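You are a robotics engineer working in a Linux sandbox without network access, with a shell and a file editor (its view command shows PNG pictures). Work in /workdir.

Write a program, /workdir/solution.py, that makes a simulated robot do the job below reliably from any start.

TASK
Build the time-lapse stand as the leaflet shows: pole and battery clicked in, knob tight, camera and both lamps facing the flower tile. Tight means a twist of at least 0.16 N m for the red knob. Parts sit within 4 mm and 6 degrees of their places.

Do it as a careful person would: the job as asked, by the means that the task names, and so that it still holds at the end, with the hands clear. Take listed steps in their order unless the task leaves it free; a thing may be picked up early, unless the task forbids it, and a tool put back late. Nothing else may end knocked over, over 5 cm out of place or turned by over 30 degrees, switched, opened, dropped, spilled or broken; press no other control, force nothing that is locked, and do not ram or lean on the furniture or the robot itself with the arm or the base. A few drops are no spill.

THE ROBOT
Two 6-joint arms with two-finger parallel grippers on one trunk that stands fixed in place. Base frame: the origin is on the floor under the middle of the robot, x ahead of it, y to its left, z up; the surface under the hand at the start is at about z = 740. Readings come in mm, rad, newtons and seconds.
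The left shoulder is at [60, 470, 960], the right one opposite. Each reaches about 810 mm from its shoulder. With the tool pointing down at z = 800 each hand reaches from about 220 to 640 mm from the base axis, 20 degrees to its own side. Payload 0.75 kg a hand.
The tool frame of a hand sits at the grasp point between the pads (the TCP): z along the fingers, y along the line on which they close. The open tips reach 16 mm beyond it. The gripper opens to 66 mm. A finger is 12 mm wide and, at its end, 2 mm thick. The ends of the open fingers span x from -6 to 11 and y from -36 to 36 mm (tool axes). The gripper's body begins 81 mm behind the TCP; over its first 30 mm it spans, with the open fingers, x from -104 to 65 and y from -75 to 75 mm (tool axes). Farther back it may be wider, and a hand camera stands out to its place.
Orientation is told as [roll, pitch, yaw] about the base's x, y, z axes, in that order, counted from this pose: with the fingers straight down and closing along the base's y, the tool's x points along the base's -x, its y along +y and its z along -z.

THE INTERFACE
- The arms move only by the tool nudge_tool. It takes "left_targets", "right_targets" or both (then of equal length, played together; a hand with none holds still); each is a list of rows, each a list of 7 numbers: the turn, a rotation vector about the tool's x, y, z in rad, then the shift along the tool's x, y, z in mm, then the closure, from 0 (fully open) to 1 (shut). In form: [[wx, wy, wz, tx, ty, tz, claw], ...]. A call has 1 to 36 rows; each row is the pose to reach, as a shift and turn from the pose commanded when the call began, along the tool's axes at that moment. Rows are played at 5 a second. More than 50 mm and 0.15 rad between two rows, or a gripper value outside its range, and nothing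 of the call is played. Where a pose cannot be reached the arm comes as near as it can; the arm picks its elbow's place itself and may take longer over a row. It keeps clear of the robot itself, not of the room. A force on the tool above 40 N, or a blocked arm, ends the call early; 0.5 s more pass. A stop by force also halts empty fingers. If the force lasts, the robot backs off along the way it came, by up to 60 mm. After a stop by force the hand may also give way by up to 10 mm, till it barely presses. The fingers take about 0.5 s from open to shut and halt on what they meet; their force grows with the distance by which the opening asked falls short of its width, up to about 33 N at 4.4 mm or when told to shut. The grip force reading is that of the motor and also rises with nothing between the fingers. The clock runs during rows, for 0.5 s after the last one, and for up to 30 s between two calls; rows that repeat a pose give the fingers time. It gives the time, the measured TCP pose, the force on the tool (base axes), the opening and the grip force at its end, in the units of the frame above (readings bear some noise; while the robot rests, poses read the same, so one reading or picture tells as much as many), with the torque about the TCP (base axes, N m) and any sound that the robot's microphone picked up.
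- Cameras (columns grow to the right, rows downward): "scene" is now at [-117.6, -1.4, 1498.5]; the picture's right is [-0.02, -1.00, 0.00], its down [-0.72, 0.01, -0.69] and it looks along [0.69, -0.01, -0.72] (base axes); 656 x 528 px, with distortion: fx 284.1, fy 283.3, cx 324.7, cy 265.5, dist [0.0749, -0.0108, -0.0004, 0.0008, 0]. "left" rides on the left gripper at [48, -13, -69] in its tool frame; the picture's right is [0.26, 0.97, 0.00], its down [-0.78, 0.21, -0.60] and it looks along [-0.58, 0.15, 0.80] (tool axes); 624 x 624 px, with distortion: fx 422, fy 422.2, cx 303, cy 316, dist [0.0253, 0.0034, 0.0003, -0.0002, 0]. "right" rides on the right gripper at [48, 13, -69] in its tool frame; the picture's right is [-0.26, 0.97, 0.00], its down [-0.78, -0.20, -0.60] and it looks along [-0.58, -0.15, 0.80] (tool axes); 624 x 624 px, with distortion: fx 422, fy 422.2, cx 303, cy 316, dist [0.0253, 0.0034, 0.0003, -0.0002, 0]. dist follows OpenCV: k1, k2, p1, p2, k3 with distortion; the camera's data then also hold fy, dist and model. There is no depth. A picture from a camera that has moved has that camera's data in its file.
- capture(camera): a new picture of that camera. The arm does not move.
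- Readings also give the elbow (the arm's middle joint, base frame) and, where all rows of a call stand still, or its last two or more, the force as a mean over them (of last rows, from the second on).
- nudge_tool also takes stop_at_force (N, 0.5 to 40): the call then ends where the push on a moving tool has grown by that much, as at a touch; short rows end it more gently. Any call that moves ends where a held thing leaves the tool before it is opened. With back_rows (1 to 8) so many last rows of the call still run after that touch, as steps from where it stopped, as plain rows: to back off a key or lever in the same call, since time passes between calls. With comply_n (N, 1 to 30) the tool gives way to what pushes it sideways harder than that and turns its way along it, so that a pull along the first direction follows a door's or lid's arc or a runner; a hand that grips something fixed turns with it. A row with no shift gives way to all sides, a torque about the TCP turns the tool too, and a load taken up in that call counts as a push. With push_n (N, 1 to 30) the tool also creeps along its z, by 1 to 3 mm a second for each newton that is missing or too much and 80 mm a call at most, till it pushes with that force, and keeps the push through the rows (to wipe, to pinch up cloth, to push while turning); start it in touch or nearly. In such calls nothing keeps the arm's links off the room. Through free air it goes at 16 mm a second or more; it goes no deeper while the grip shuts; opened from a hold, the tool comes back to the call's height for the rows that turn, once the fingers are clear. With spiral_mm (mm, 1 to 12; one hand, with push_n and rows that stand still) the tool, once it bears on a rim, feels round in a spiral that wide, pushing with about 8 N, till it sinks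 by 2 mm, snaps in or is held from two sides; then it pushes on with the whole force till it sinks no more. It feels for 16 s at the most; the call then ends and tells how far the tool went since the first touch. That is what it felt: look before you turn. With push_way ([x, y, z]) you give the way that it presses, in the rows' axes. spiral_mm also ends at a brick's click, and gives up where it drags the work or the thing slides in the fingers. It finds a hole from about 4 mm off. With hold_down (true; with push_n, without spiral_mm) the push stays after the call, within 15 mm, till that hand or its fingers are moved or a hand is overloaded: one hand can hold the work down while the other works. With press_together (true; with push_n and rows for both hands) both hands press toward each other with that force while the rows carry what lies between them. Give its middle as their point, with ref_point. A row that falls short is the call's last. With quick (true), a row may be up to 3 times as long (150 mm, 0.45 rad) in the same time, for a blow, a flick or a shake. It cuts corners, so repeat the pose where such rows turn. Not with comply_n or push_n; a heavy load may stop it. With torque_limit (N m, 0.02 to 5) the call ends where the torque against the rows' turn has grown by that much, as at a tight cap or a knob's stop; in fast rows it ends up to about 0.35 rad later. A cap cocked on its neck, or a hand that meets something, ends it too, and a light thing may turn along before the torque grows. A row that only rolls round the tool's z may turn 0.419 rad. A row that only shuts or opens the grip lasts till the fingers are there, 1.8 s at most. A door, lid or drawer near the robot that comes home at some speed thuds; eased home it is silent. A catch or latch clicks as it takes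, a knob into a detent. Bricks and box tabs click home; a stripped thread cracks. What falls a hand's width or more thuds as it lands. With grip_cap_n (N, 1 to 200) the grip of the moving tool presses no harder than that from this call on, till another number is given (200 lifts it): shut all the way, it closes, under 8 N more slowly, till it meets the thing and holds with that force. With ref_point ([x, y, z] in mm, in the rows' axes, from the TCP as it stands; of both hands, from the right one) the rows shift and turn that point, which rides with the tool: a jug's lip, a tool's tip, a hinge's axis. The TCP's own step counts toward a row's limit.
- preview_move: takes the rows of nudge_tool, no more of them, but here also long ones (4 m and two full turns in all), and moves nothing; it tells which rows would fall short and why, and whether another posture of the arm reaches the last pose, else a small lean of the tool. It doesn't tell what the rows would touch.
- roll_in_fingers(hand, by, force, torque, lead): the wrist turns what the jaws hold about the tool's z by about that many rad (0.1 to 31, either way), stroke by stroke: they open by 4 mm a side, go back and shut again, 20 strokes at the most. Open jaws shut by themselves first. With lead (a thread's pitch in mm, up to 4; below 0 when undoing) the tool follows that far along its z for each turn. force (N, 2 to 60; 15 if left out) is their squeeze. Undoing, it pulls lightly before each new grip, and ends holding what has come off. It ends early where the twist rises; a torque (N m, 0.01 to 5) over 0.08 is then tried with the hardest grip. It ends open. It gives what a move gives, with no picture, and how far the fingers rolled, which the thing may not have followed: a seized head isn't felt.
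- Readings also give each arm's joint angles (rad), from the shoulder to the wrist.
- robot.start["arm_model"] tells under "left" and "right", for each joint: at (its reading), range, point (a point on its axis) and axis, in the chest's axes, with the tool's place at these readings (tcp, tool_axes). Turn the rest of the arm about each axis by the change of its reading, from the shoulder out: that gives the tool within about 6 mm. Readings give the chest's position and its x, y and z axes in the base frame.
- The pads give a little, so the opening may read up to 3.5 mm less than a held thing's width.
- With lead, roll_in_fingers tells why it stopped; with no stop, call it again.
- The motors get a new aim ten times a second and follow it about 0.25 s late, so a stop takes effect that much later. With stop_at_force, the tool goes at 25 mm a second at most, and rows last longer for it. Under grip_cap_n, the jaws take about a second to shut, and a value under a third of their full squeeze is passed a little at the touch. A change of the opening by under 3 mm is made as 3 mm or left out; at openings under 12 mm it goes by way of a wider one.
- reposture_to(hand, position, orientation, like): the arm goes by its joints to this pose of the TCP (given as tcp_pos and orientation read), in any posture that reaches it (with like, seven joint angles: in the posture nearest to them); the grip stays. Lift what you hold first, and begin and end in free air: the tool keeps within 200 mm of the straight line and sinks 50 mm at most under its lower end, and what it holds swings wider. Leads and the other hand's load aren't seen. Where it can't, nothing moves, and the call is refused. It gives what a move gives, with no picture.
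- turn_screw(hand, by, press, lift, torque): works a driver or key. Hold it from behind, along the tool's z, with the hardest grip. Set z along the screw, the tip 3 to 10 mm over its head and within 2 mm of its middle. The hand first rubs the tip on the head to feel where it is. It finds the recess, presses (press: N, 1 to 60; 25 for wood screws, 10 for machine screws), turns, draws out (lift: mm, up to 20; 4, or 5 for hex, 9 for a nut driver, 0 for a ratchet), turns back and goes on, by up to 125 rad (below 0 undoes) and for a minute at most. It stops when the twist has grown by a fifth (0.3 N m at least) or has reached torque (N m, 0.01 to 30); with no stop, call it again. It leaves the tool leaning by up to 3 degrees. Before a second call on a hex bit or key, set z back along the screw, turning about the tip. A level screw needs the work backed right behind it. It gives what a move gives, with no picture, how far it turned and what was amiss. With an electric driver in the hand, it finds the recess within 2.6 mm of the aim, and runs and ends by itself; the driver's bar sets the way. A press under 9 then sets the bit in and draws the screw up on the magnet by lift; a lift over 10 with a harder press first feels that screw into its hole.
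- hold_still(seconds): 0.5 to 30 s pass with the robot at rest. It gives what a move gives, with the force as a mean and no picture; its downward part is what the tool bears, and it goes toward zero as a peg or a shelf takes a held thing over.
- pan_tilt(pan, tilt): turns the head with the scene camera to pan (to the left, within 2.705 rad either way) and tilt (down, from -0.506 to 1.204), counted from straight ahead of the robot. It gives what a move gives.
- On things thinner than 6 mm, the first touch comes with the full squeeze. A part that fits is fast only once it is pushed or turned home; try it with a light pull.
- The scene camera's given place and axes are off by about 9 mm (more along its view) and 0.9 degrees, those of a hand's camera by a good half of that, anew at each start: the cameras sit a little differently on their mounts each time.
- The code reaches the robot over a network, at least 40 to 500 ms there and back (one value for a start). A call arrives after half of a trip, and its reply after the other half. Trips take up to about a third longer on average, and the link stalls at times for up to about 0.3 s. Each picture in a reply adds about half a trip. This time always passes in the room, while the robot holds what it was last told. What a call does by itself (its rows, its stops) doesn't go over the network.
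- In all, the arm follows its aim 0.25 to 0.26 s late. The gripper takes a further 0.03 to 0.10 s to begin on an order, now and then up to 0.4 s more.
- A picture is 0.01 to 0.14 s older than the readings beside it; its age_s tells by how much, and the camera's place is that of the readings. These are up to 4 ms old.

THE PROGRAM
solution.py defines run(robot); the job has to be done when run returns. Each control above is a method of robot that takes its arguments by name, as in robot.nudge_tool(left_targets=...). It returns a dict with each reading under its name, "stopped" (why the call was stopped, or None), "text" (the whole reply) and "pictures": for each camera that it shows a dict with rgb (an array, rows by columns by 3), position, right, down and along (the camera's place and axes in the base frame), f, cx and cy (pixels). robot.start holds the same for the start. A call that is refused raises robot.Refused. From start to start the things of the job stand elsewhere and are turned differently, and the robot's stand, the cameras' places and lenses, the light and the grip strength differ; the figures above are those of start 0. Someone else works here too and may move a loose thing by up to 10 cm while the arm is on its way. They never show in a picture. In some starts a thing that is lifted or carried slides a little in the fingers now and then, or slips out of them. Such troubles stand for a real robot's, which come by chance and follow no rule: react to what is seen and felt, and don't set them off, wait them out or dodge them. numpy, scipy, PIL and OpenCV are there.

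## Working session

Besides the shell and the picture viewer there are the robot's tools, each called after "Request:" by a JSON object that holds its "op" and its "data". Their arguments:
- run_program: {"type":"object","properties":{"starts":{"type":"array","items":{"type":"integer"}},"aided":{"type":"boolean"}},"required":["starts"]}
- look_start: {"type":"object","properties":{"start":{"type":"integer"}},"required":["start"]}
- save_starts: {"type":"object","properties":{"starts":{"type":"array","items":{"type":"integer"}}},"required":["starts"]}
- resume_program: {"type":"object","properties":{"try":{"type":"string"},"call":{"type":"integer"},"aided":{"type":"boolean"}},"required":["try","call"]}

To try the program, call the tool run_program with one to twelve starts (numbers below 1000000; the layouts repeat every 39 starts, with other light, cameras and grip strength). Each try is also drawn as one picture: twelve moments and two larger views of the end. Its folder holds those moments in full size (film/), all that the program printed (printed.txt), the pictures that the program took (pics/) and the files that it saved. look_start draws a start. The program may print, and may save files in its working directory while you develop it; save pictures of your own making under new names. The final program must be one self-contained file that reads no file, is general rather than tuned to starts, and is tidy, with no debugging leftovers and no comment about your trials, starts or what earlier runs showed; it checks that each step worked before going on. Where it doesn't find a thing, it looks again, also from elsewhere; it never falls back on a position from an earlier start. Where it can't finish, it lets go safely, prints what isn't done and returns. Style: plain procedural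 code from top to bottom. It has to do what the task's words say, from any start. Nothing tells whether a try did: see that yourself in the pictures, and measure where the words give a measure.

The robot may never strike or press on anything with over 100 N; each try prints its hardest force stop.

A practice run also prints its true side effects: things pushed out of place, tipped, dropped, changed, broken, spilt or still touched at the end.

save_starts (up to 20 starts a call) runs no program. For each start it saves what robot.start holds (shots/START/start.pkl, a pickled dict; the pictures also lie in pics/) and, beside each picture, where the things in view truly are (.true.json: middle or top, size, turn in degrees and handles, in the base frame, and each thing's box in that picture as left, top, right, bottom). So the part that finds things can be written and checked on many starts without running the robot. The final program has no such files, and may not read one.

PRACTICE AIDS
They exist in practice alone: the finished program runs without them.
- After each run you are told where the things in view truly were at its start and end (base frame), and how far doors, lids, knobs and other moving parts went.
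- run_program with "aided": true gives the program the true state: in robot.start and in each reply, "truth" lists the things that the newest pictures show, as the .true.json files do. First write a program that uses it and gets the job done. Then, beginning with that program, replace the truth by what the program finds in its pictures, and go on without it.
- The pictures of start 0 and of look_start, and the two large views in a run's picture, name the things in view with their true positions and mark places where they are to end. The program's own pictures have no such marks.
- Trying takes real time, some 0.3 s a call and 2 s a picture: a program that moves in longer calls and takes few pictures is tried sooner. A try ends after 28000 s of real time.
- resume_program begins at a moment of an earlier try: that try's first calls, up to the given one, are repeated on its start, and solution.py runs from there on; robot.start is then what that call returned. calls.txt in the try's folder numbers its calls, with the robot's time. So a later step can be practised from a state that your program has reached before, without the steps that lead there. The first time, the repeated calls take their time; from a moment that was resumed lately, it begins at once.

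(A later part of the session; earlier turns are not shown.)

```bash
cd /workdir; cat src/80_handling.py src/85_walking.py src/87_screwing.py src/90_steps.py
```

```text
# ---------------------------------------------------------------- picking up and putting down

def between_pads(grip, grasp):
    """The nearest pose in the tool's frame at which a thing has its faces flat on the pads."""
    return twist(untwist(grip @ grasp) * [0, 1, 0, 1, 0, 1]) @ inv(grasp)


def measure_grip(arm, view):
    """Measures how the held thing sits in the fingers, where it may have slid. Tells whether it was found there."""
    shape, shapes, start = arm.held.shape, blockers(view, job.things), between_pads(arm.grip, arm.grasp)
    fixed = Record(**{**vars(view), 'pose': arm.mount, 'pivot': arm.mount[:3, 3], 'slack': 1e-9 * np.eye(6)})

    def refine(M):
        return fit(shape, M, [fixed], [0.003, 0.06, 0.003, 2, 0.25, 2], shapes=shapes)

    best = refine(start)
    P, along = sharp_edges(shape, inv(arm.mount) @ start, view, shapes)
    if best.score < 0.8 and len(P):
        steps = np.arange(-15, 15.1, 1.5)
        slips = twist(grid([0], np.arange(-0.42, 0.43, 0.035), [0], steps, [0], steps)) @ start
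        match = edge_match(view, P, along, inv(arm.mount) @ slips)
        for result in map(refine, slips[np.argsort(-match)[[0, 3, 12]]]):
            best = result if result.score > best.score + 0.04 else best
    trace('grip', arm.held.name, round(best.score, 2), int(best.amount), untwist(best.pose @ inv(arm.grip)))
    if best.score > 0.5 and best.amount > 15:
        arm.grip = best.pose
        return True
    return False


def close_on(arm, thing, index):
    """Closes the fingers on a thing, after a last look at it. Gives its pose in the tool's frame."""
    grasps = grasps_of(thing)
    G, width = grasps.poses[index], grasps.widths[index]
    travel(arm, solve(arm, thing.pose @ G @ shift(-STAND_OFF * Z))[0])
    result = remeasure(thing, [snapshot(arm)], (0.04, 2.0))
    if result is None:
        trace('last fit', job.last_fit)
        raise Trouble('the %s is not where it was' % thing.name)
    seen = result.parts[0].pose
    trace('seen', thing.name, round(result.score, 2), int(result.amount), untwist(seen @ inv(thing.pose), middle(thing)))
    place_at(thing, result.pose)
    M = seen @ G
    arm.claw = 1 - gape(width) / OPEN
    settle(arm, M @ shift(-22 * Z), 1.2, 3.0, back=-8 * M[:3, 2])
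    miss = settle(arm, M, 1.2, 1.5, back=-8 * M[:3, 2], tries=3)
    grip = inv(tool_pose(arm)) @ seen
    set_opening(arm, 0)
    trace('closed', arm.name, width, arm.opening, miss)
    if not -4.5 < arm.opening - width < 2.5:
        raise Trouble('the fingers did not close on the %s' % thing.name)
    return between_pads(grip, G)


def holding(arm):
    if arm.held is None:
        raise Trouble('a part slipped out of the %s hand' % arm.name)
    return arm.held


def take(arm, thing, index):
    arm.grip = close_on(arm, thing, index)
    arm.held, arm.grasp, thing.seat = thing, grasps_of(thing).poses[index], None
    glide(arm, shift(LIFT * Z) @ arm.goal, step=6.0)
    holding(arm)
    measure_grip(arm, snapshot(arm))


def let_go(arm):
    """Opens the fingers and draws the hand back."""
    thing, arm.held = arm.held, None
    set_opening(arm, gape(arm.opening + 1))
    glide(arm, arm.goal @ shift(-STAND_OFF * Z), step=8.0)
    set_opening(arm, OPEN)
    return thing


def tool_for(arm, M):
    """The tool's pose that brings the held thing to M."""
    return M @ inv(arm.grip)


def put_down(arm, place):
    travel(arm, solve(arm, tool_for(arm, shift(30 * Z) @ place.pose))[0])
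    holding(arm)
    measure_grip(arm, snapshot(arm))
    settle(arm, tool_for(arm, shift(7 * Z) @ place.pose), 3.0, 3.0, tries=2)
    push_down(arm, 2, 1.2)
    relax(arm)
    thing = holding(arm)
    trace('put down', thing.name, untwist(thing.pose @ inv(place.pose), middle(thing)))
    let_go(arm)
    thing.pose = shift((middle(thing) - apply(place.pose, thing.shape.middle)) * [1, 1, 0]) @ place.pose


def sight_holder(holder, view):
    """The pose of what is to hold a part, as this view shows it; or None."""
    root = root_of(holder)
    result = remeasure(root, [view])
    if result is not None and result.score > 0.75:
        place_at(root, result.pose)
    if holder is not root:
        result = remeasure(holder, [view], (0.01, 1.5))
    trace('holder', holder.name, result and (round(result.score, 2), int(result.amount), untwist(result.parts[0].pose @ inv(holder.pose), middle(holder))))
    return result.parts[0].pose if result is not None and result.amount > 20 else None


def hover(arm, rim):
    """Brings the held thing to rest just over the pose at which it meets the rim of its place."""
    high, middling, low = tool_for(arm, shift([16 * Z, 9 * Z, 5 * Z]) @ rim)
    for _ in range(6):
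        glide(arm, high, middling, learn=0.6)
        glide(arm, low, learn=0.5)
        miss = miss_at(arm, low, arm.grip[:3, 3])
        if norm(miss[3:5]) < 1.2:
            break
    trace('hover', _, miss)


def insert(arm, place):
    """Slides the held thing into its place, and presses it home if it has a catch. It is still held afterwards."""
    holder, raised_by = place.holder, shift(place.depth * Z)
    for attempt in range(6):
        above = tool_for(arm, shift(25 * Z) @ holder.pose @ raised_by @ place.local)
        if attempt and norm(above[:3, 3] - arm.goal[:3, 3]) < 70:
            glide(arm, shift(20 * Z) @ arm.goal, above, step=8.0)
        else:
            travel(arm, solve(arm, above)[0])
        thing, view = holding(arm), snapshot(arm)
        if not measure_grip(arm, view) and attempt % 2:
            raise Trouble('the %s is not seen in the fingers' % thing.name)
        seen = sight_holder(holder, view)
        if seen is None:
            seen = sight_holder(holder, look(arm, apply(holder.pose, place.local[:3, 3]), 260))
            if seen is None:
                park(arm)
                inspect(root_of(holder))
                continue
            travel(arm, solve(arm, tool_for(arm, shift(25 * Z) @ seen @ raised_by @ place.local))[0])
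        rim, caught = seen @ raised_by @ place.local, thing.name in CATCHES
        enough = 3.2 if caught and place.depth < 15 else min(0.8 * place.depth, 8)
        hover(arm, rim)
        for options in ({}, {'spiral_mm': 3}, {}):
            push_down(arm, 2, 0.4 if options else 1.5 + place.depth / 16, **options)
            sunk = rim[2, 3] - holding(arm).pose[2, 3]
            trace('sunk', options, round(sunk, 1), untwist(inv(rim) @ thing.pose), arm.force)
            if sunk > enough:
                break
        relax(arm)
        if sunk > enough:
            job.sounds = ''
            press(arm, rim[2, 3] - place.depth + 1.5, range(6, 45, 6) if caught else (2, 5, 9))
            if clicked() or rim[2, 3] - holding(arm).pose[2, 3] > place.depth - 4:
                return
    raise Trouble('the %s would not go into its place' % thing.name)


def clicked():
    return 'snap' in job.sounds or 'click' in job.sounds


def press(arm, height, forces):
    """Presses straight down with each of the forces in turn, till the held thing clicks or is as low as this."""
    q = arm.q
    for force in forces:
        if arm.held is None or arm.held.name not in CATCHES and arm.held.pose[2, 3] < height:
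            break
        aim = bent_by(arm, q, -force * Z)
        stopped = play(arm, [aim, aim], 5.0)
        trace('press', force, arm.force, job.reading[arm.name + '_moment'], untwist(tool_pose(arm) @ inv(tool_pose(arm, q)), arm.goal[:3, 3]))
        if stopped or clicked():
            break
    ease(arm)


def sits_in(thing, place, views):
    """Whether these views show the thing in its place. If so, it is noted as built on what holds it."""
    for view in views:
        holder = sight_holder(place.holder, view)
        was, thing.pose = thing.pose, place.holder.pose @ place.local
        result, thing.pose = measure(thing, [view], (0.04, 2.0)), was
        if holder is not None and result is not None:
            miss = untwist(inv(holder @ place.local) @ result.parts[0].pose)
            trace('sits', thing.name, round(result.score, 2), int(result.amount), miss)
            if norm(miss[3:]) < 2.5 and norm(miss[:3 - (thing.name in ('weight', 'knob'))]) < 0.06:
                thing.seat, thing.pose = place.holder, place.holder.pose @ place.local
                return True
    return False


def make_move(thing, move):
    """Takes a thing and puts it down or in. Tells whether it is then seen to sit in a socket."""
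    arm, place = move.arm, move.place
    take(arm, thing, move.grasp)
    if place.holder is None:
        put_down(arm, place)
        return False
    insert(arm, place)
    thing.clicked = clicked()
    let_go(arm)
    return sits_in(thing, place, [snapshot(arm)])


def drop_off(arm):
    """After a failure: puts down what the hand holds, or opens it, and brings it into free air."""
    start_afresh(arm)
    relax(arm)
    if arm.held is None:
        if free_at(arm, arm.q[None])[0] < 15:
            let_go(arm)
        return
    thing = arm.held
    if free_at(arm, arm.q[None])[0] < 15:
        glide(arm, shift(LIFT * Z) @ arm.goal, step=6.0)
    places = free_places(holding(arm), 600)
    tools = np.array([p.pose for p in places]) @ arm.grasp
    costs = reach_cost(arm, tools)[0] + norm(tools[:, :3, 3] - arm.goal[:3, 3]) / 200 + NEVER * (tools[:, 2, 2] > -0.35)
    index = norm(grasps_of(thing).poses - arm.grasp).sum(1).argmin(keepdims=True)
    best = min(np.argsort(costs)[:25], key=lambda i: costs[i] + places[i].cost + room_cost(arm, thing, places[i].pose, index)[0])
    put_down(arm, places[best])


# ---------------------------------------------------------------- drawing the base nearer

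# Points of the base as complex numbers: the sockets by which it can be pulled, the places that the hands have to
# reach, with the distance from a shoulder up to which that is easy, and its outline.
HANDLES = np.array([65j, 102 - 40j, -102 - 40j])
WORK, EASY = np.array([65j, 117j, 78 + 65j, 102 - 40j, -102 - 40j, -40j]), np.array([530, 590, 590, 590, 590, 590])
OUTLINE = np.concatenate([np.linspace(a, b, 9) for a, b in ((125 + 95j, 95j - 125), (95j - 125, -125 - 95j))] * 2)
OUTLINE[18:] *= -1


def spots(centre, angle, points):
    P = centre[..., None] + np.exp(1j * angle)[..., None] * points
    return np.stack([P.real, P.imag, np.full(P.shape, TABLE)], -1)


def shoulder_distance(P):
    return np.minimum(*[norm((P - arm.shoulder)[..., :2]) for arm in job.arms])


def remoteness(centre, angle):
    """How hard the work is to reach with the base here. Turning it far from how it stood counts, too."""
    beyond = np.maximum(shoulder_distance(spots(centre, angle, WORK)) - EASY, 0) / 40
    turned = np.abs(np.angle(np.exp(1j * (angle - job.first_heading))))
    return (beyond ** 1.5).sum(-1) + 60 * np.maximum(turned - 0.3, 0)


def pulls(centre, angle, cost, fixed, loose):
    """Where straight pulls at each handle take the base from each given place, step by step, and what they cost."""
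    ways = np.exp(2j * np.pi * np.arange(36) / 36)
    centre, angle, cost, handle, way = np.broadcast_arrays(*[a[:, None, None] for a in (centre, angle, cost)],
                                                           HANDLES[:, None], ways)
    least = np.minimum(look_up(fixed, spots(centre, angle, OUTLINE)), 9)
    cost = cost + 0.6 + (np.maximum(shoulder_distance(spots(centre, angle, handle[..., None]))[..., 0] - 600, 0) / 60) ** 2
    steps, hits = [], np.zeros((len(loose),) + cost.shape, bool)
    for _ in range(24):
        lever = handle * np.exp(1j * angle)
        angle = angle + 10 * (lever.conj() * way).imag / (np.abs(lever) ** 2 + 80 ** 2)
        centre = centre + lever + 10 * way - handle * np.exp(1j * angle)
        P = spots(centre, angle, OUTLINE)
        cost = cost + 0.01 + NEVER * (look_up(fixed, P) < least - 2).any(-1)
        hits |= np.array([(look_up(gaps, P) < 12).any(-1) for gaps in loose], bool).reshape(hits.shape)
        steps.append((centre, angle, cost + 1.5 * hits.sum(0)))
    return [np.stack(values, -1) for values in zip(*steps)]


def plan_pull(base):
    """The first of up to two pulls that make the work easier to reach: arm, grasp and the base's way; or None."""
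    centre, angle = np.array([complex(*base.pose[:2, 3])]), heading(base.pose)[None]
    fixed = floor_plan(solids_of([t for t in job.things if t.name not in PARTS and t is not base]))
    loose = [floor_plan(solids_of([t]), False) for t in loose_parts()
             if t.seat is None and norm(middle(t) - middle(base)) < 330]
    centres, angles, costs = [a[0] for a in pulls(centre, angle, np.zeros(1), fixed, loose)]
    totals = (costs + remoteness(centres, angles)).ravel()
    tried = np.unique(np.r_[np.argsort(totals)[:30], some(np.flatnonzero(costs.ravel() < NEVER), 150)])
    further = pulls(*[a.ravel()[tried] for a in (centres, angles, costs)], fixed, loose)
    totals[tried] = np.minimum(totals[tried], (further[2] + remoteness(*further[:2])).reshape(len(tried), -1).min(1))
    grasps, barred = grasps_of(base), {}
    for best in np.argsort(totals)[:300]:
        if totals[best] > remoteness(centre, angle)[0] - 0.5:
            break
        h, w, last = np.unravel_index(best, costs.shape)
        way = np.array([on_table(c.real, c.imag, a) for c, a in zip(centres[h, w, :last + 1], angles[h, w])])
        chosen = np.flatnonzero(np.abs(grasps.poses[:, 0, 3] - HANDLES[h].real) < 40)
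        options = []
        for arm in job.arms:
            cost = reach_cost(arm, np.r_[base.pose[None], way][:, None] @ grasps.poses[chosen])[0].max(0)
            if (h, arm.name) not in barred:
                barred[h, arm.name] = room_cost(arm, base, base.pose, chosen) + penalty(base, arm, grasps)[chosen]
            cost += barred[h, arm.name]
            if cost.min() < NEVER:
                cost[cost < NEVER] += room_cost(arm, base, way[-1], chosen[cost < NEVER], riders(base))
            options.append(Record(cost=cost.min(), arm=arm, grasp=chosen[cost.argmin()], way=way))
        pull = min(options, key=lambda option: option.cost)
        if pull.cost < 5:
            trace('pull', base, remoteness(centre, angle)[0], totals[best], h, pull.arm.name, pull.cost, way[-1][:2, 3], np.degrees(heading(way[-1])))
            return pull
    return None


def drag(base, pull):
    """Slides the base along a way by one of its sockets, with as much force as it takes to keep to that way."""
    arm, planned = pull.arm, base.pose
    grip = close_on(arm, base, pull.grasp)
    tools = base.pose @ inv(planned) @ pull.way @ inv(grip)
    tools[:, 2, 3] += arm.goal[2, 3] - tools[0, 2, 3]
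    force = 6 * unit(tools[0, :3, 3] - arm.goal[:3, 3])
    for M, near in [(M, 12) for M in tools[1:-1:2]] + [(tools[-1], 4)]:
        for _ in range(6):
            stopped = play(arm, [bent_by(arm, solve(arm, M)[0], force)], 8.0)
            behind = (M - tool_pose(arm))[:3, 3] * [1, 1, 0]
            trace('drag', force, behind, (M - tool_pose(arm))[2, 3], arm.force, arm.opening)
            force = force + 0.2 * behind
            if stopped or norm(behind) < near or norm(force) > 22:
                break
        if stopped or norm(force) > 22:
            break
    M = tool_pose(arm) @ grip
    place_at(base, on_table(*M[:2, 3], heading(M)))
    ease(arm)
    let_go(arm)


def bring_near(base):
    """Draws the base towards the robot till the hands reach all of it, moving aside what lies in its way."""
    for _ in range(9):
        pull = plan_pull(base)
        if pull is None:
            return
        swept = [(base.shape.solids[0], M) for M in pull.way]
        gaps = floor_plan(swept, False)
        in_way = [t for t in loose_parts() if t.seat is None and look_up(gaps, apply(t.pose, t.shape.points)).min() < 10]
        try:
            if in_way:
                set_aside(min(in_way, key=lambda t: aside(t, swept)[0]), swept)
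            else:
                drag(base, pull)
        except Trouble as trouble:
            trace('TROUBLE', trouble)
            base.failures.append((pull.arm, pull.grasp))
            recover()
        inspect(base)


# ---------------------------------------------------------------- screwing the knob down

def stroke(arm, knob, lobes, push=0.0, pace=1):
    """Turns the gripped knob clockwise by so many lobes, or till it resists. Tells whether it did resist."""
    M = tool_pose(arm) @ arm.grip
    M = shift(M[:3, 3]) @ turn(Z, heading(M))
    way = tool_for(arm, M @ turn(Z, -np.linspace(0, lobes * np.pi / 3, 6 * lobes * pace + 1)[1:]))
    stopped = play(arm, [bent_by(arm, q, -push * Z) for q in solve(arm, way)[0]], torque_limit=TIGHT)
    turned = -rotvec(tool_pose(arm) @ arm.grip @ inv(M))[2] % (2 * np.pi)
    trace('stroke', lobes, np.degrees(turned), (tool_pose(arm) @ arm.grip - M)[:3, 3], arm.force, job.reading[arm.name + '_moment'], arm.opening)
    knob.pose = M @ turn(Z, -turned)
    return stopped is not None and 'torque' in stopped


def best_stroke(knob):
    """The arm and grasp that turn the knob farthest with the most upright hand, and by how many lobes."""
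    grasps, options = grasps_of(knob), []
    for arm in job.arms:
        lobes = stroke_lobes(arm, knob.pose, grasps)
        chosen = np.flatnonzero(lobes)
        costs = 6 / lobes[chosen] + 10 * (1 + grasps.poses[chosen, 2, 2]) + penalty(knob, arm, grasps)[chosen]
        for k in range(5):
            i = np.flatnonzero(lobes[chosen] >= k)
            if len(i):
                room = room_cost(arm, knob, knob.pose @ turn(Z, -k * np.pi / 3), chosen[i])
                costs[i] += room / (lobes[chosen[i]] + 1) + NEVER * (room >= NEVER)
        options += [(cost, arm, g, lobes[g]) for cost, g in zip(costs, chosen) if cost < NEVER]
    if not options:
        raise Trouble('no hand can turn the knob')
    return min(options, key=lambda option: option[0])[1:]


TIGHT = 0.3


# ---------------------------------------------------------------- the leaflet's steps

def loose_parts():
    return [t for t in job.things if t.name in PARTS and t.pose is not None and not t.done]


def aside(thing, avoid):
    """The cost and the moves of putting a thing down somewhere clear of these solids."""
    return plan_moves(thing, free_places(thing, 120, avoid))


def set_aside(thing, avoid):
    inspect(thing)
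    moves = aside(thing, avoid)[1]
    if not moves:
        raise Trouble('the %s cannot be moved aside' % thing.name)
    make_move(thing, moves[0])


def next_move(thing, stops):
    """The next thing to move, and how: the thing itself, or a part that is in its way."""
    goals = seats_of(thing)
    cost, moves = plan_moves(thing, goals, stops)
    best = (cost, thing, moves)
    trace('plan', thing, cost, moves)
    if cost > 7 + 3.5 * len(moves):
        margin = [(prism(rectangle(-65, 65, -65, 65), 0, 1, NONE)[0], shift(p)) for p in (middle(thing), goals[0].pose[:3, 3])]
        for other in loose_parts():
            distance = min(norm(middle(other) - M[:3, 3]) for _, M in margin)
            if other is not thing and distance < 110 + norm(other.shape.half):
                clearing, moves = aside(other, margin)
                cost = clearing + min(plan_moves(thing, goals, stops, [other])[0], 60 + distance / 5)
                trace('  or move', other, cost, moves)
                best = min(best, (cost, other, moves), key=lambda option: option[0])
    if best[0] >= NEVER:
        raise Trouble('no hand can bring the %s to its place' % thing.name)
    return best[1], best[2][0]


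def recover():
    for arm in job.arms:
        for _ in range(3):
            try:
                drop_off(arm)
                break
            except Trouble as trouble:
                trace('TROUBLE in recover', trouble)


def build_in(thing):
    """Brings a part to its place, in as many moves as that takes."""
    stops = None
    for _ in range(16):
        moved = move = None
        try:
            views = inspect(thing)
            if thing.name == 'battery':
                for _ in range(3):
                    if lights_side(thing, views):
                        break
                    views += [look(free_arm(middle(thing)), middle(thing), 200, views, 0.6)]
                trace('lights', _, thing)
            stops = stops_of(thing)
            moved, move = next_move(thing, stops)
            if moved is not thing:
                inspect(moved)
            if make_move(moved, move) and any(np.allclose(move.place.local, local) for local in SEATS[thing.name][1]):
                thing.done = True
                return
        except Trouble as trouble:
            trace('TROUBLE', trouble)
            if move is not None:
                moved.failures.append((move.arm, move.grasp))
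            recover()
    raise Trouble('the %s is not in its place' % thing.name)
```

```bash
cd /workdir; cat src/50_vision.py
```

```text
# ---------------------------------------------------------------- measuring in pictures

def make_view(arm, picture):
    """A picture without lens distortion, with what the arm was doing when it was taken."""
    K = np.array([[picture['f'], 0, picture['cx']], [0, picture['fy'], picture['cy']], [0, 0, 1]])
    maps = cv2.initUndistortRectifyMap(K, np.array(picture['dist']), None, K, picture['rgb'].shape[1::-1], cv2.CV_32F)
    image = cv2.remap(picture['rgb'].astype(np.float32), *maps, cv2.INTER_LINEAR, borderMode=cv2.BORDER_REPLICATE)
    view = Record(arm=arm, K=K, image=cv2.GaussianBlur(image, (0, 0), 0.5), opening=arm.opening, maps={},
                           q=joints_for(arm, camera_pose(picture) @ inv(arm.camera)))
    locate_view(view)
    return view


def locate_view(view):
    """Places the view by the arm's readings. Its slack is the covariance of that place, as a twist about pivot."""
    view.pose = tool_pose(view.arm, view.q) @ view.arm.mount
    view.pivot, view.slack = view.pose[:3, 3], np.diag(np.repeat(view.arm.doubt, 3) ** 2)


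def snapshot(arm):
    view = make_view(arm, job.robot.capture(camera=arm.name)['pictures'][arm.name])
    arm.q = view.q
    return view


def project(view, C):
    """Pixels of points in the camera's frame."""
    return C[..., :2] / np.maximum(C[..., 2:], 1.0) * np.diag(view.K)[:2] + view.K[:2, 2]


def in_picture(view, pixels, border=4):
    return ((pixels > border) & (pixels < np.array(view.image.shape[1::-1]) - border - 1)).all(-1)


def sample(image, pixels):
    flat = pixels.astype(np.float32).reshape(len(pixels), -1, 2)
    values = [cv2.remap(image, part, None, cv2.INTER_LINEAR, borderMode=cv2.BORDER_REPLICATE)
              for part in np.split(flat, range(30000, len(flat), 30000))]
    return np.concatenate(values).reshape(pixels.shape[:-1] + image.shape[2:])


def blockers(view, ignore):
    """The shapes that may hide something in this view, with their poses in the camera's frame."""
    return [(finger_shape(view.opening), inv(view.arm.mount))] + [
        (t.shape, inv(view.pose) @ t.pose) for t in job.things if t.pose is not None and t not in ignore]


def unhidden(C, shapes):
    """Which points in the camera's frame none of the shapes hides."""
    seen = np.ones(len(C), bool)
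    for shape, M in shapes:
        middle, reach = apply(M, shape.middle), norm(shape.half)
        near = seen & (norm(np.cross(unit(C), middle)) < reach) & (norm(C) > norm(middle) - reach)
        if near.any():
            seen[near] = ~hidden(shape, inv(M)[:3, 3], apply(inv(M), C[near] - 4 * unit(C[near])), 0.7)
    return seen


def visible_edges(shape, M, view, shapes):
    """Points, directions and weights of the edges of a shape that show when it is at M in the camera's frame."""
    eye = inv(M)[:3, 3]
    ray = unit(eye - shape.points)
    front1, front2 = (shape.n1 * ray).sum(1) > 0, (shape.n2 * ray).sum(1) > 0
    outline = front1 != front2
    out, side = unit(shape.n1 + shape.n2), unit(np.cross(shape.along, ray))
    side *= np.sign((side * out).sum(1))[:, None]
    P = shape.points + shape.radius[:, None] * np.where(outline[:, None], side, out)
    C = apply(M, P)
    shown = front1 & front2 & ~shape.smooth | outline & ~shape.hollow
    i = np.flatnonzero(shown & (C[:, 2] > 15) & in_picture(view, project(view, C))
                       & (np.abs((ray * shape.along).sum(1)) < 0.97))
    i = i[~hidden(shape, eye, P[i] + (0.25 + 0.45 * shape.radius[i, None]) * out[i])]
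    i = i[unhidden(C[i], shapes)]
    weights = np.where(outline, 1, np.where(shape.radius > 1.1, 0.1, 0.6)) * np.where(shape.hollow, 0.3, 1)
    return P[i], shape.along[i], weights[i]


def edge_candidates(view, pixels, along, reach):
    """Offsets and strengths of the picture's edges across each pixel, and the directions across."""
    across = along[:, ::-1] * [1, -1]
    offsets = np.arange(-reach - 1, reach + 1.01, 0.5)
    profile = sample(view.image, pixels[:, None, None] + offsets[:, None, None] * across[:, None, None]
                     + np.array([[-1.5], [0], [1.5]]) * along[:, None, None]).mean(2)
    step = np.sqrt(((profile[:, 4:] - profile[:, :-4]) ** 2).mean(2))
    before, here, after = step[:, :-2], step[:, 1:-1], step[:, 2:]
    fine = np.clip(0.25 * (before - after) / np.minimum(before - 2 * here + after, -1e-6), -0.5, 0.5)
    step = step * 8 / np.sqrt((profile[:, 4:] + profile[:, :-4]).mean(2) / 2 + 8)
    size = step[:, 1:-1]
    strength = size ** 2 / (size ** 2 + 25) * np.sqrt(size / np.maximum(step.max(1, keepdims=True), 1e-6))
    return offsets[3:-3] + fine, strength * ((here >= before) & (here > after)), across


def slack_at(view, centre, size):
    """The view's slack as a twist about centre. Blur makes a thing of this size seem nearer or farther, too."""
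    offset = centre - view.pivot
    A = np.eye(6)
    A[3:, :3] = np.cross(np.eye(3), offset).T
    deeper = np.r_[0, 0, 0, offset] * norm(offset) / (1.3 * view.K[0, 0] * size) * (view.slack[0, 0] > 1e-8)
    return A @ view.slack @ A.T + np.outer(deeper, deeper)


def fit(shape, start, views, spread, ignore=(), blurs=(5, 3, 2, 1.2, 0.8), shapes=None):
    """Moves a shape from the pose start till its edges lie on those in the views.

    spread is how far it may be off, as a turn and a shift along the room's axes. Each view may be off by its slack.
    Gives the pose, the share of edges that were found (score), and for each view the pose that suits it best.
    """
    centre = apply(start, shape.middle)
    prior = np.diag(1 / np.array(spread, float) ** 2)
    x = np.zeros(6)
    parts = [Record(view=v, x=np.zeros(6), shapes=blockers(v, ignore) if shapes is None else shapes, score=0.0,
                    tie=np.linalg.inv(slack_at(v, centre, norm(shape.half)))) for v in views]
    for width in blurs:
        for p in parts:
            p.blur = width * np.clip(240 / norm(centre - p.view.pivot), 1, 2.2)
            M = twist(p.x, centre) @ start
            local = inv(p.view.pose) @ M
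            P, along, p.weights = visible_edges(shape, local, p.view, p.shapes)
            p.information = np.zeros((6, 6))
            if len(P) < 8:
                p.weights = p.weights[:0]
                continue
            C = apply(local, P)
            pixels = project(p.view, C)
            along = unit(project(p.view, apply(local, P + 0.3 * along)) - pixels)
            p.offsets, p.strength, across = edge_candidates(p.view, pixels, along, int(2.5 * p.blur + 1.5))
            push = p.view.K[0, 0] / C[:, 2:] * np.c_[across, -(across * C[:, :2]).sum(1) / C[:, 2]]
            push = push @ p.view.pose[:3, :3].T
            p.J = np.c_[np.cross(apply(M, P) - apply(M, shape.middle), push), push]
            p.offsets += (p.J @ p.x)[:, None]
        used = [p for p in parts if len(p.weights)]
        for _ in range(4):
            A, b = prior.copy(), np.zeros(6)
            for p in used:
                match = p.strength * np.exp(-0.5 * ((p.offsets - (p.J @ p.x)[:, None]) / p.blur) ** 2)
                total = match.sum(1)
                weights = 0.3 / p.blur ** 2 * p.weights * total / (total + 0.15)
                p.information = p.J.T @ (weights[:, None] * p.J)
                p.pull = p.J.T @ (weights * (match * p.offsets).sum(1) / (total + 1e-9))
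                p.covariance = np.linalg.inv(p.information + p.tie)
                p.score = p.weights @ np.minimum(1.5 * match.max(1), 1) / p.weights.sum()
                A += p.tie @ p.covariance @ p.information
                b += p.tie @ p.covariance @ p.pull
            x = np.linalg.solve(A, b)
            for p in parts:
                p.x = p.covariance @ (p.pull + p.tie @ x) if len(p.weights) else x
    for p in parts:
        p.pose, p.amount = twist(p.x, centre) @ start, p.weights.sum()
    amount = sum(p.amount for p in parts)
    return Record(pose=twist(x, centre) @ start, covariance=np.linalg.inv(A), parts=parts, amount=amount,
                           centre=centre + x[3:], score=sum(p.score * p.amount for p in parts) / (amount + 1e-9))


def edge_map(view, blur):
    """For twelve directions, how near each pixel is to an edge of that direction."""
    if blur not in view.maps:
        image = cv2.GaussianBlur(np.sqrt(view.image + 8) * 16, (0, 0), 0.8)
        gx, gy = cv2.Sobel(image, cv2.CV_32F, 1, 0) / 4, cv2.Sobel(image, cv2.CV_32F, 0, 1) / 4
        xx, xy, yy = (gx * gx).mean(2), (gx * gy).mean(2), (gy * gy).mean(2)
        angle, strength = 0.5 * np.arctan2(2 * xy, xx - yy), (xx + yy) / (xx + yy + 25)
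        disc = cv2.getStructuringElement(cv2.MORPH_ELLIPSE, (2 * blur + 1, 2 * blur + 1))
        layers = [cv2.GaussianBlur(cv2.dilate(strength * np.cos(angle - k * np.pi / 12) ** 16, disc), (0, 0),
                                   blur / 2 + 0.3) for k in range(12)]
        view.maps[blur] = np.array([layer - 0.7 * cv2.blur(layer, (41, 41)) for layer in layers], np.float16)
    return view.maps[blur]


def edge_match(view, P, along, poses, blur=4):
    """How well edge points lie on the picture's edges at each of many poses in the camera's frame."""
    pixels = project(view, apply(poses, P))
    way = project(view, apply(poses, P + along)) - pixels
    layer = np.round(np.arctan2(way[..., 0], -way[..., 1]) * 12 / np.pi).astype(int) % 12
    inside = in_picture(view, pixels, 0)
    u, v = np.moveaxis(np.round(pixels).astype(int), -1, 0) * inside
    return (edge_map(view, blur)[layer, v, u] * inside).mean(-1, dtype=float)


def sharp_edges(shape, M, view, shapes, count=120):
    P, along, weights = visible_edges(shape, M, view, shapes)
    chosen = some(np.flatnonzero(weights > 0.4), count)
    return P[chosen], along[chosen]


def find_mount(arm, views):
    """Measures how the camera sits on the hand, from the edges of the open fingers."""
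    shape, start = finger_shape(OPEN), inv(arm.camera)
    fixed = [Record(**{**vars(v), 'pose': EYE, 'pivot': np.zeros(3), 'slack': 1e-9 * np.eye(6)})
             for v in views]
    poses = shift(grid(*[np.arange(-12, 12.1, 1.5)] * 2, np.arange(-21, 22, 3))) @ start
    match = sum(edge_match(v, *sharp_edges(shape, start, v, []), poses) for v in views)
    fits = [fit(shape, poses[i], fixed, [0.002] * 3 + [6] * 3, shapes=[]) for i in np.argsort(-match)[:3]]
    best = max(fits, key=lambda f: f.score)
    arm.mount = inv(best.pose)
    return best.score


def viewpoints(arm, target, distance, lowest=0.8):
    """Joint readings from which the camera has the target in plain sight, and the directions in which it looks."""
    count = 900
    around, spin = job.random.uniform(-np.pi, np.pi, (2, count))
    down = np.arcsin(job.random.uniform(np.sin(lowest), 1, count))
    cameras = (shift(target) @ turn(Z, around) @ turn(Y, np.pi / 2 + down) @ turn(Z, spin)
               @ shift(-distance * Z) @ turn(X, -0.19))
    tools = cameras @ inv(arm.mount)
    q, margin = solve(arm, tools)
    keep = np.flatnonzero((margin > 0.06) & (tools[:, 2, 2] < -0.3) & (np.abs(q[:, 3]) < 1.7) & (q[:, 4] > 0.4))
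    for thing in job.things:
        if thing.pose is not None and outside(thing.shape, apply(inv(thing.pose), target)) > 12:
            local = inv(thing.pose)
            keep = keep[~hidden(thing.shape, apply(local, target), apply(local, cameras[keep, :3, 3]), 6)]
    keep = keep[clearance(arm, q[keep], arm.opening, [arm.held], load_points(arm)) > 22]
    return q[keep], unit(target - cameras[keep, :3, 3])
```

```bash
cd /workdir; cat src/60_finding.py
```

```text
# ---------------------------------------------------------------- finding things by colour and shape

# Against the table's colour: log(red / green), log(blue / green), their spreads, least and most log brightness.
COLOURS = np.array([(0.05, 0.0, 0.11, 0.11, -5, -0.45), (0.07, -0.04, 0.04, 0.06, -0.45, 2),
                    (0.74, -0.72, 0.2, 0.35, -2, 2), (1.15, -0.1, 0.4, 0.2, -3, 2), (-0.17, -0.13, 0.07, 0.08, -2, 0.3),
                    (0.06, -0.07, 0.13, 0.13, 0.2, 2), (0.25, -0.34, 0.1, 0.14, -1.1, 1),
                    (0.08, -0.05, 0.045, 0.06, -0.1, 2), (0, 0, 0.04, 0.05, -0.6, 0.5)], np.float32)
CELL = 3.0
CORNER = np.array([150, -620, TABLE])
CELLS = (415, 230)
LEVELS = np.r_[0:48:4, 48:190:9]
# The ways in which a thing may lie, as turns from upright.
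FLAT, TIPPED = [EYE], [turn(X, a * np.pi / 2) for a in (1, -1, 2)] + [turn(Y, np.pi / 2)]
RESTS = {
    'base': FLAT, 'lamp board': FLAT, 'boom board': FLAT, 'leaflet': FLAT,
    'battery': [EYE, turn(X, np.pi / 2), turn(Y, np.pi / 2)],
    'tile': [EYE, turn(X, np.pi / 2)],
    'lamp': [EYE, turn(X, 1.43), turn(X, -np.pi / 2), turn(Y, 1.4), turn(Y, -1.4)],
    'pole': [EYE, turn(X, np.pi / 2)],
    'boom': [EYE, turn(X, 2.95), turn(Y, np.pi / 2), turn(Y, -np.pi / 2)],
    'knob': [EYE, turn(X, np.pi), turn(X, np.pi / 2), turn(X, 0.92)],
    'camera': [EYE, turn(X, np.pi), turn(X, np.pi / 2), turn(X, 0.6), turn(Y, 0.45), turn(Y, np.pi / 2)],
    'weight': [EYE, turn(X, np.pi / 2)],
}


def named(name):
    return next(thing for thing in job.things if thing.name == name)


def chroma(view):
    logs = np.log(cv2.blur(view.image, (3, 3)) + 2)
    return np.dstack([logs[..., 0] - logs[..., 1], logs[..., 2] - logs[..., 1], logs[..., 1]])


def learn_table_colour(arm, views):
    """The table's colour in this arm's camera: the commonest greyish colour on the table's plane."""
    P = np.c_[grid(np.arange(330, 620, 6), np.arange(-560, 560, 6)), [TABLE] * 49 * 187]
    seen = []
    for view in views:
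        C = apply(inv(view.pose), P)
        pixels = project(view, C)
        seen.append(sample(chroma(view), pixels[in_picture(view, pixels) & unhidden(C, blockers(view, ())[:1])]))
    seen = np.concatenate(seen)
    seen = seen[norm(seen[:, :2] - [-0.05, 0.03]) < 0.16]
    arm.table_colour = np.median(seen[seen[:, 2] > np.percentile(seen[:, 2], 85) - 0.4], 0)


def tints(view):
    """The view's colours against that of the table."""
    if 'tints' not in view.maps:
        c = chroma(view) - view.arm.table_colour
        table = c[..., 2][(norm(c[..., :2]) < 0.035) & (np.abs(c[..., 2]) < 0.45)]
        c[..., 2] -= np.median(table) if len(table) > 8000 else 0
        view.maps['tints'] = c.astype(np.float16)
    return view.maps['tints'].astype(np.float32)


def likeness(c, colour):
    a, b, spread_a, spread_b, low, high = np.moveaxis(COLOURS[colour], -1, 0)
    off = ((c[..., 0] - a) / spread_a) ** 2 + ((c[..., 1] - b) / spread_b) ** 2
    return np.clip(np.minimum(c[..., 2] - low, high - c[..., 2]) / 0.2 + 0.5, 0, 1) / (1 + off * off)


def skin_score(thing, result):
    """How well the surface of a fitted thing has its colours. A part of no colour must not have the main one."""
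    shape, values = thing.shape, [[0.0]]
    for part in result.parts:
        local = inv(part.view.pose) @ part.pose
        eye, C = inv(local)[:3, 3], apply(local, shape.skin)
        pixels = project(part.view, C)
        seen = ((shape.skin_normals * unit(eye - shape.skin)).sum(1) > 0.3) & in_picture(part.view, pixels)
        seen &= ~hidden(shape, eye, shape.skin + 0.3 * shape.skin_normals) & unhidden(C, part.shapes)
        if seen.any():
            plain = shape.skin_colours[seen] == NONE
            like = likeness(sample(tints(part.view), pixels[seen]), np.where(plain, shape.colour, shape.skin_colours[seen]))
            values.append(np.where(plain, 0.7 - 0.7 * like, like))
    return np.concatenate(values).mean()


def silhouette(view, solids):
    """The pixels that solids cover, each given with its pose in the camera's frame."""
    mask = np.zeros(view.image.shape[:2], np.uint8)
    for solid, M in solids:
        C = apply(M, solid.rings.reshape(-1, 3))
        if C[:, 2].max() > 5:
            pixels = np.clip(project(view, np.c_[C[:, :2], np.maximum(C[:, 2], 5)]), -5000, 5000)
            cv2.fillConvexPoly(mask, cv2.convexHull(pixels.round().astype(np.int32)), 1)
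    return cv2.dilate(mask, np.ones((5, 5), np.uint8))


def evidence(views, colour, ignore):
    """For each cell of the space over the table, how many of the views that see it show this colour there.

    What a known thing of that colour explains counts against it.
    """
    sums = np.zeros((len(LEVELS), *CELLS, 2), np.float32)
    for view in views:
        shapes = blockers(view, ignore)
        clear = 1 - silhouette(view, [(s, shapes[0][1]) for s in shapes[0][0].solids])
        known = silhouette(view, [(s, M) for shape, M in shapes[1:] for s in shape.solids
                                  if s.colour == colour or colour in (METAL, WHITE) and shape.colour in (WHITE, PAPER)])
        both = np.dstack([likeness(tints(view), colour) * clear * (1 - known), clear * (1 - 0.6 * known)]).astype(np.float32)
        to_camera = inv(view.pose)[:3]
        for k, level in enumerate(LEVELS):
            H = view.K @ np.c_[to_camera[:, :2] * CELL, to_camera @ np.r_[CORNER + level * Z, 1]]
            layer = cv2.warpPerspective(both, H, CELLS[::-1], flags=cv2.INTER_LINEAR | cv2.WARP_INVERSE_MAP)
            layer[H[2, 0] * np.arange(CELLS[1]) + H[2, 1] * np.arange(CELLS[0])[:, None] + H[2, 2] < 40] = 0
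            sums[k] += layer
    return sums[..., 0] / (sums[..., 1] + 0.25), sums[..., 1]


def look_up(volume, P):
    column, row = np.moveaxis(np.round((P[..., :2] - CORNER[:2]) / CELL).astype(int), -1, 0)
    level = np.searchsorted((LEVELS[1:] + LEVELS[:-1]) / 2, P[..., 2] - TABLE)
    return volume[level, row.clip(0, CELLS[0] - 1), column.clip(0, CELLS[1] - 1)]


def surface_height(P, ignore=()):
    """The height of the table, board or base top under each point."""
    height = np.full(P.shape[:-1], TABLE)
    for thing in job.things:
        if thing.pose is not None and thing.name in ('base', 'lamp board', 'boom board') and thing not in ignore:
            inside = (np.abs(apply(inv(thing.pose), np.c_[P[..., :2], height]))[:, :2] < thing.shape.half[:2]).all(1)
            height[inside] = TABLE + (20 if thing.name == 'base' else 6)
    return height


def resting(shape, rest):
    """The pose of a shape that lies on z = 0 in this way, with its middle over the origin."""
    M = rest @ shift(-shape.middle)
    return shift(-apply(M, shape.corners)[:, 2].min() * Z) @ M


def surround(shape, M):
    """Points beside a shape at M, level with its inside, in its own frame."""
    P = apply(M, np.concatenate([P for _, P in shape.filling]))
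    around = (P[:, None] + apply(turn(Z, np.arange(8) * np.pi / 4), 13 * X)).reshape(-1, 3)
    gap = np.min([outside(shape, apply(inv(M), around + up * Z)) for up in (-12, 0, 12)], 0)
    return apply(inv(M), some(around[gap > 4], 50))


def colour_score(shape, volumes, M, ring):
    inside = sum(look_up(volumes[c], apply(M, P)).sum(-1) for c, P in shape.filling)
    inside = inside / sum(len(P) for _, P in shape.filling)
    return inside - 0.6 * look_up(volumes[shape.colour], apply(M, ring)).mean(-1)


def guesses(thing, volumes, near, reach):
    """The poses at which the thing's colours are best found, a few for each way of lying."""
    shape, size = thing.shape, norm(thing.shape.half[:2])
    step = np.clip(size / 11, 4, 12)
    places = grid(np.arange(220, 830, step), np.arange(-560, 560, step), [0])
    places = places[norm(places[:, :2] - near[:2]) < reach]
    places[:, 2] = surface_height(places, [thing])
    for other in job.things:
        if other.name == 'leaflet' and other.pose is not None and other is not thing:
            places = places[(np.abs(apply(inv(other.pose), places))[:, :2] > other.shape.half[:2]).any(1)]
    found = []
    for rest in RESTS[thing.name]:
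        M = resting(shape, rest)
        ring = surround(shape, M)
        core = apply(M, dict(shape.filling)[shape.colour]).mean(0)
        level = look_up(volumes[shape.colour], places + core[2] * Z)
        spots = places[np.argsort(-level)[:min(700, (level > 0.25).sum())]]
        if not len(spots):
            continue
        angles = np.arange(0, 2 * np.pi, np.pi / 15)
        poses = (shift(spots)[:, None] @ turn(Z, angles) @ shift(-core * [1, 1, 0]) @ M).reshape(-1, 4, 4)
        scores = np.concatenate([colour_score(shape, volumes, part, ring) for part in np.array_split(poses, 8)])
        for _ in range(4):
            best = poses[scores.argmax()]
            centre = apply(best, shape.middle)
            scores[(norm(apply(poses, shape.middle) - centre) < 0.4 * size)
                   & (np.abs(rotvec(poses @ inv(best))[:, 2]) < 0.7)] = -1
            for spread in (1.0, 0.5):
                steps = job.random.normal(size=(150, 6)) * [0, 0, 0.1, step, step, 2] * spread
                tries = twist(steps, centre) @ best
                values = colour_score(shape, volumes, tries, ring)
                best = tries[values.argmax()]
            found.append((values.max(), best))
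    return sorted(found, key=lambda g: -g[0])


def best_views(thing, M, views, count):
    """The views that show the most of a thing at M from the nearest."""
    P = apply(M, some(thing.shape.points, 40))

    def worth(view):
        C = apply(inv(view.pose), P)
        seen = in_picture(view, project(view, C)) & (C[:, 2] > 20) & unhidden(C, blockers(view, [thing]))
        return seen.mean() ** 2 / norm(C).mean()
    return sorted(views, key=worth, reverse=True)[:count]


def slid(thing, M, views, reach, swing):
    """M, slid by up to reach and turned by up to swing on the table till its edges match best."""
    for step, span, angle in ((8, reach, swing), (3, 10, 0.05)):
        edges = [(v, sharp_edges(thing.shape, inv(v.pose) @ M, v, blockers(v, [thing])[:step < 8], 80)) for v in views]
        places = np.arange(-span, span + 1, step)
        moves = grid([0], [0], np.arange(-angle, angle + 1e-6, step / 190), places, places, [0])
        poses = twist(moves, apply(M, thing.shape.middle)) @ M
        match = [sum(len(e[0]) * edge_match(v, *e, inv(v.pose) @ part) for v, e in edges if len(e[0]))
                 + np.zeros(len(part)) for part in np.array_split(poses, len(poses) // 3000 + 1)]
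        M = poses[np.concatenate(match).argmax()]
    return M


def spun(thing, centre, views):
    """For each way of lying, the pose near centre at which the edges match best."""
    floor = np.r_[centre[:2], surface_height(centre[None], [thing])]
    moves = shift(grid(*[np.arange(-24, 25, 3)] * 2, [0]))
    for rest in RESTS[thing.name]:
        found = []
        for angle in np.arange(0, 2 * np.pi, np.pi / 14):
            M = shift(floor) @ turn(Z, angle) @ resting(thing.shape, rest)
            edges = [(v, sharp_edges(thing.shape, inv(v.pose) @ M, v, blockers(v, [thing])[:1], 60)) for v in views]
            match = sum(edge_match(v, *e, inv(v.pose) @ moves @ M) for v, e in edges if len(e[0]) > 20)
            found.append((np.max(match), moves[np.argmax(match)] @ M))
        yield from [M for _, M in sorted(found, key=lambda f: -f[0])[:2]]


def search(thing, views, near=np.zeros(3), reach=2000):
    """Looks for a thing in the views. Gives the best fit, with its quality between 0 and 1, or None."""
    shape, large = thing.shape, RESTS[thing.name] is FLAT
    volumes = {c: evidence(views, c, [thing])[0] for c, _ in shape.filling}
    found = guesses(thing, volumes, near, reach)
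    top = max([0.1] + [value for value, _ in found])
    starts = [M for value, M in found[:12] if value > 0.45 * top]
    if thing.name == 'leaflet':
        starts = [on_table(740, y, -np.pi / 2) for y in (-160, 0, 160)]
    elif large:
        starts = [M @ turn(Z, k * np.pi / 2) for M in starts[:1] for k in range(4)]

    def examine(M):
        chosen = best_views(thing, M, views, 4)
        if large:
            M = slid(thing, M, chosen, *((100, 0.5) if thing.name == 'leaflet' else (56, 0.34)))
        spread = [0.004, 0.004, 0.15, 12, 12, 1] if large else [0.25] * 3 + [8] * 3
        result = fit(shape, M, chosen, spread, [thing], (7, 5, 3, 2, 1.2, 1))
        result.colour = max(0.0, colour_score(shape, volumes, result.pose, surround(shape, result.pose)))
        sunk = TABLE - apply(result.pose, shape.corners)[:, 2].min()
        shown = min(1.0, result.amount / (0.12 * len(shape.points) * len(chosen)))
        result.skin = skin_score(thing, result)
        result.quality = (result.score * (shown * (result.skin + 0.05)) ** 0.5 * (0.7 if sunk > 7 else 1)
                          * ((result.colour + 0.05) / (top + 0.05)) ** 0.25)
        return result

    if thing.name == 'pole':
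        best = examine(named('lamp board').pose @ shift([-45, 70, 6]))
        if best.score > 0.55 and tilt(best.pose) < 0.1:
            return best
    best = max(map(examine, starts), key=lambda f: f.quality, default=None)
    if best is not None and best.score < 0.82 and not large:
        more = spun(thing, best.centre, best_views(thing, best.pose, views, 3))
        best = max([best, *map(examine, more)], key=lambda f: f.quality)
    return best


def lights_side(battery, views):
    """Turns the battery's pose so that its lights are on top. Tells whether the views show which side that is."""
    patch = np.c_[grid(np.arange(-21, 22, 1.5), np.arange(-7.5, 8, 1.5)), [36] * 29 * 11]
    flipped = battery.pose @ shift(36 * Z) @ turn(X, np.pi)
    votes = [0.0]
    for sign, M in ((1, battery.pose), (-1, flipped)):
        for view in views:
            local = inv(view.pose) @ M
            C = apply(local, patch)
            facing = -local[:3, 2] @ unit(C.mean(0))
            if facing > 0.35 and in_picture(view, project(view, C)).all() and unhidden(C, blockers(view, [battery])).all():
                red = sample(tints(view), project(view, C))[:, 0]
                lights = np.abs(patch[:, :2]).max(1) < 15
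                dip = np.median(red) - np.percentile(red[lights & (np.abs(patch[:, 1]) < 5)], 8)
                votes.append(sign * facing * 300 / norm(C.mean(0)) * np.clip((dip - 0.17) / 0.12, -1, 2))
    if sum(votes) < 0:
        battery.pose = flipped
    return abs(sum(votes)) > 0.6
```

```bash
cd /workdir; grep -n -B6 -A6 "44" runs/041_start1/log.txt | grep -n -B6 -A6 -i "force" | cut -c1-250 | head -40; for d in runs/015_start* runs/013_start*; do echo $d $(stat -c '%w' $d | cut -c12-19) $(stat -c '%y' $d/printed.txt | cut -c12-19); done; grep -E "stroke|height" runs/044_start1/log.txt | cut -c1-200 | tail -14; cat dev/build.py
```

```text
28-97:[284] closed left 44.0 43.0 [-0.1 -0.1  0.1  1.1  0.  -1.3]
29-98-[286] grip lamp 0.96 123 [ 0.1 -0.2 -0.3  1.4  0.2  0.1]
30-99-[289] grip lamp 0.95 123 [-0.   0.   0.   0.  -0.  -0.1]
31-100-[294] put down lamp [ 0.2  0.6  0.3 -3.7  0.5 -0.2]
32-101-[301] plan lamp [477. 376. 749.] yaw -16 tilt 82 4.36 l w18 z66 21>60 to [367.  32.]S
33-102-[303] seen lamp 0.99 113 [ 0.3  0.6  0.  -0.2  0.6 -0. ]
34:103:[312]     nudge_tool {} | stopped in row 2 (left hand): the force on the tool passed its limit at 44 N (the readings are from after the stop); 
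35:104:[312] TROUBLE the left arm was stopped: stopped in row 2 (left hand): the force on the tool passed its limit at 44 N (the readings are from after the stop); the commanded pose is now the measured one
36-105:[323] plan lamp [481. 381. 749.] yaw -20 tilt 82 4.38 l w18 z55 44>37 to [367.  32.]S
37-106-[325] seen lamp 0.98 89 [ 0.6  0.6 -0.2  1.1  1.9  0.4]
38-107-[330] closed left 18.0 17.0 [ 0.  -0.   0.2 -0.3 -0.3 -0.4]
39-108-[332] grip lamp 0.97 47 [ 0.1 -0.   0.   0.9  0.4 -0. ]
40-109-[334] grip lamp 0.93 47 [-0.   0.1  0.  -0.1 -0.   0.1]
41-110-[334] holder base 1.0 13 [ 0.   0.   0.  -0.   0.4 -0.1]
runs/015_start0 18:40:06 18:42:30
runs/015_start1 18:40:06 18:42:17
runs/015_start7 18:40:06 18:42:34
runs/013_start0 17:33:22 17:33:22
runs/013_start1 17:34:10 17:34:10
runs/013_start10 17:33:22 17:33:22
runs/013_start11 17:33:23 17:33:23
runs/013_start13 17:33:47 17:33:48
runs/013_start15 17:33:47 17:33:47
runs/013_start17 17:34:09 17:34:09
runs/013_start3 17:33:44 17:33:45
runs/013_start5 17:34:11 17:34:12
runs/013_start7 17:33:45 17:33:46
runs/013_start8 17:33:22 17:33:23
runs/013_start9 17:34:11 17:34:11
[752] 13 right 22.0 height -0.0 10.2
[753] stroke 2 120.27 [ 0.  -0.4 -0.5] [ -8.6 -12.3  -2.9] [0.34, -0.04, 0.13] 33.1
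[768] 14 right 22.0 height -0.3 12.7
[769] stroke 2 119.84 [ 0.2 -0.7 -0.4] [ -7.8 -10.8  -4.9] [0.27, -0.02, 0.12] 33.1
[783] 15 right 22.0 height -0.1 9.8
[784] stroke 2 120.19 [-0.3  0.9 -0.5] [ -8.3 -11.2  -2.4] [0.33, 0.0, 0.14] 33.1
[799] 16 right 22.0 height -0.6 10.1
[800] stroke 2 118.41 [ 0.1 -0.7  0.1] [ -8.8 -12.2  -3.6] [0.16, -0.04, 0.46] 33.4
[815] 17 right 22.0 height -1.5 9.7
[816] stroke 2 6.77 [-0.3  0.2 -0.1] [-6.4 -4.8 -4.8] [0.11, -0.25, -0.05] 33.6
[828] 18 right 22.0 height -2.1 12.4
[829] stroke 2 120.16 [ 26.6 -26.4   2.7] [6.2 6.9 7.8] [-0.2, 0.18, -0.04] 4.4
[843] 19 right 22.0 height -0.3 10.0
[844] stroke 2 2.69 [-0.1  0.   0. ] [-6.3 -5.2 -1.2] [0.11, -0.21, -0.05] 33.8
import glob
def build(out='/workdir/dev/sol.py'):
    s=''.join(open(f).read() for f in sorted(glob.glob('/workdir/src/*.py')))
    open(out,'w').write(s.rstrip()+'\n'); return s
if __name__=='__main__': build()
```

```bash
cd /workdir; sed -n '/^\[815\]/,$p' runs/044_start1/log.txt | cut -c1-330 | sed "s/  */ /g"; sed -n '825,833p' runs/044_start1/calls.txt | cut -c1-200
```

```text
[815] closed right 35.3 33.1 [ 0.1 0.1 -0.2 -0.2 -1.1 1.1]
[815] 17 right 22.0 height -1.5 9.7
[816] nudge_tool {'torque_limit': 0.3} | stopped in row 3 (right hand): the torque grew by the amount asked; 
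[816] stroke 2 6.77 [-0.3 0.2 -0.1] [-6.4 -4.8 -4.8] [0.11, -0.25, -0.05] 33.6
[820] [{'name': 'red knob', 'centre': [473.0, -70.0, 937.0], 'size': [39.0, 34.0, 25.0], 'yaw': -30.0, 'tilt': 0, 'foot_top_z': [924.0, 949.0]}]
[823] seen knob 0.91 83 [ 0.1 -0. 2.1 -0.4 0.4 2.2]
[828] closed right 35.3 32.9 [ 0.4 -0.3 -0. 0.6 1.6 3.4]
[828] 18 right 22.0 height -2.1 12.4
[829] nudge_tool {'torque_limit': 0.3} | stopped in row 24 (right hand): the held thing left the tool; 
[829] stroke 2 120.16 [ 26.6 -26.4 2.7] [6.2 6.9 7.8] [-0.2, 0.18, -0.04] 4.4
[836] seen knob 0.88 79 [ -0.1 -0. -2.5 -1.2 -11.2 0.2]
[843] closed right 35.3 33.1 [-0.1 0.2 0. 0.2 -0.6 -0.1]
[843] 19 right 22.0 height -0.3 10.0
[844] nudge_tool {'torque_limit': 0.3} | stopped in row 3 (right hand): the torque grew by the amount asked; 
[844] stroke 2 2.69 [-0.1 0. 0. ] [-6.3 -5.2 -1.2] [0.11, -0.21, -0.05] 33.8
[848] [{'name': 'red knob', 'centre': [473.0, -81.0, 937.0], 'size': [39.0, 34.0, 25.0], 'yaw': -33.0, 'tilt': 0, 'foot_top_z': [924.0, 949.0]}]
[849] [{'name': 'red knob', 'centre': [473.0, -81.0, 937.0], 'size': [39.0, 34.0, 25.0], 'yaw': -33.0, 'tilt': 0, 'foot_top_z': [924.0, 949.0]}]
[849] checkpoint tight
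825 1356.6 s nudge_tool
826 1357.6 s nudge_tool
827 1358.6 s nudge_tool
828 1360.2 s nudge_tool
829 1367.1 s nudge_tool
830 1367.9 s nudge_tool
831 1368.9 s nudge_tool
832 1370.8 s nudge_tool
833 1372.0 s nudge_tool
```

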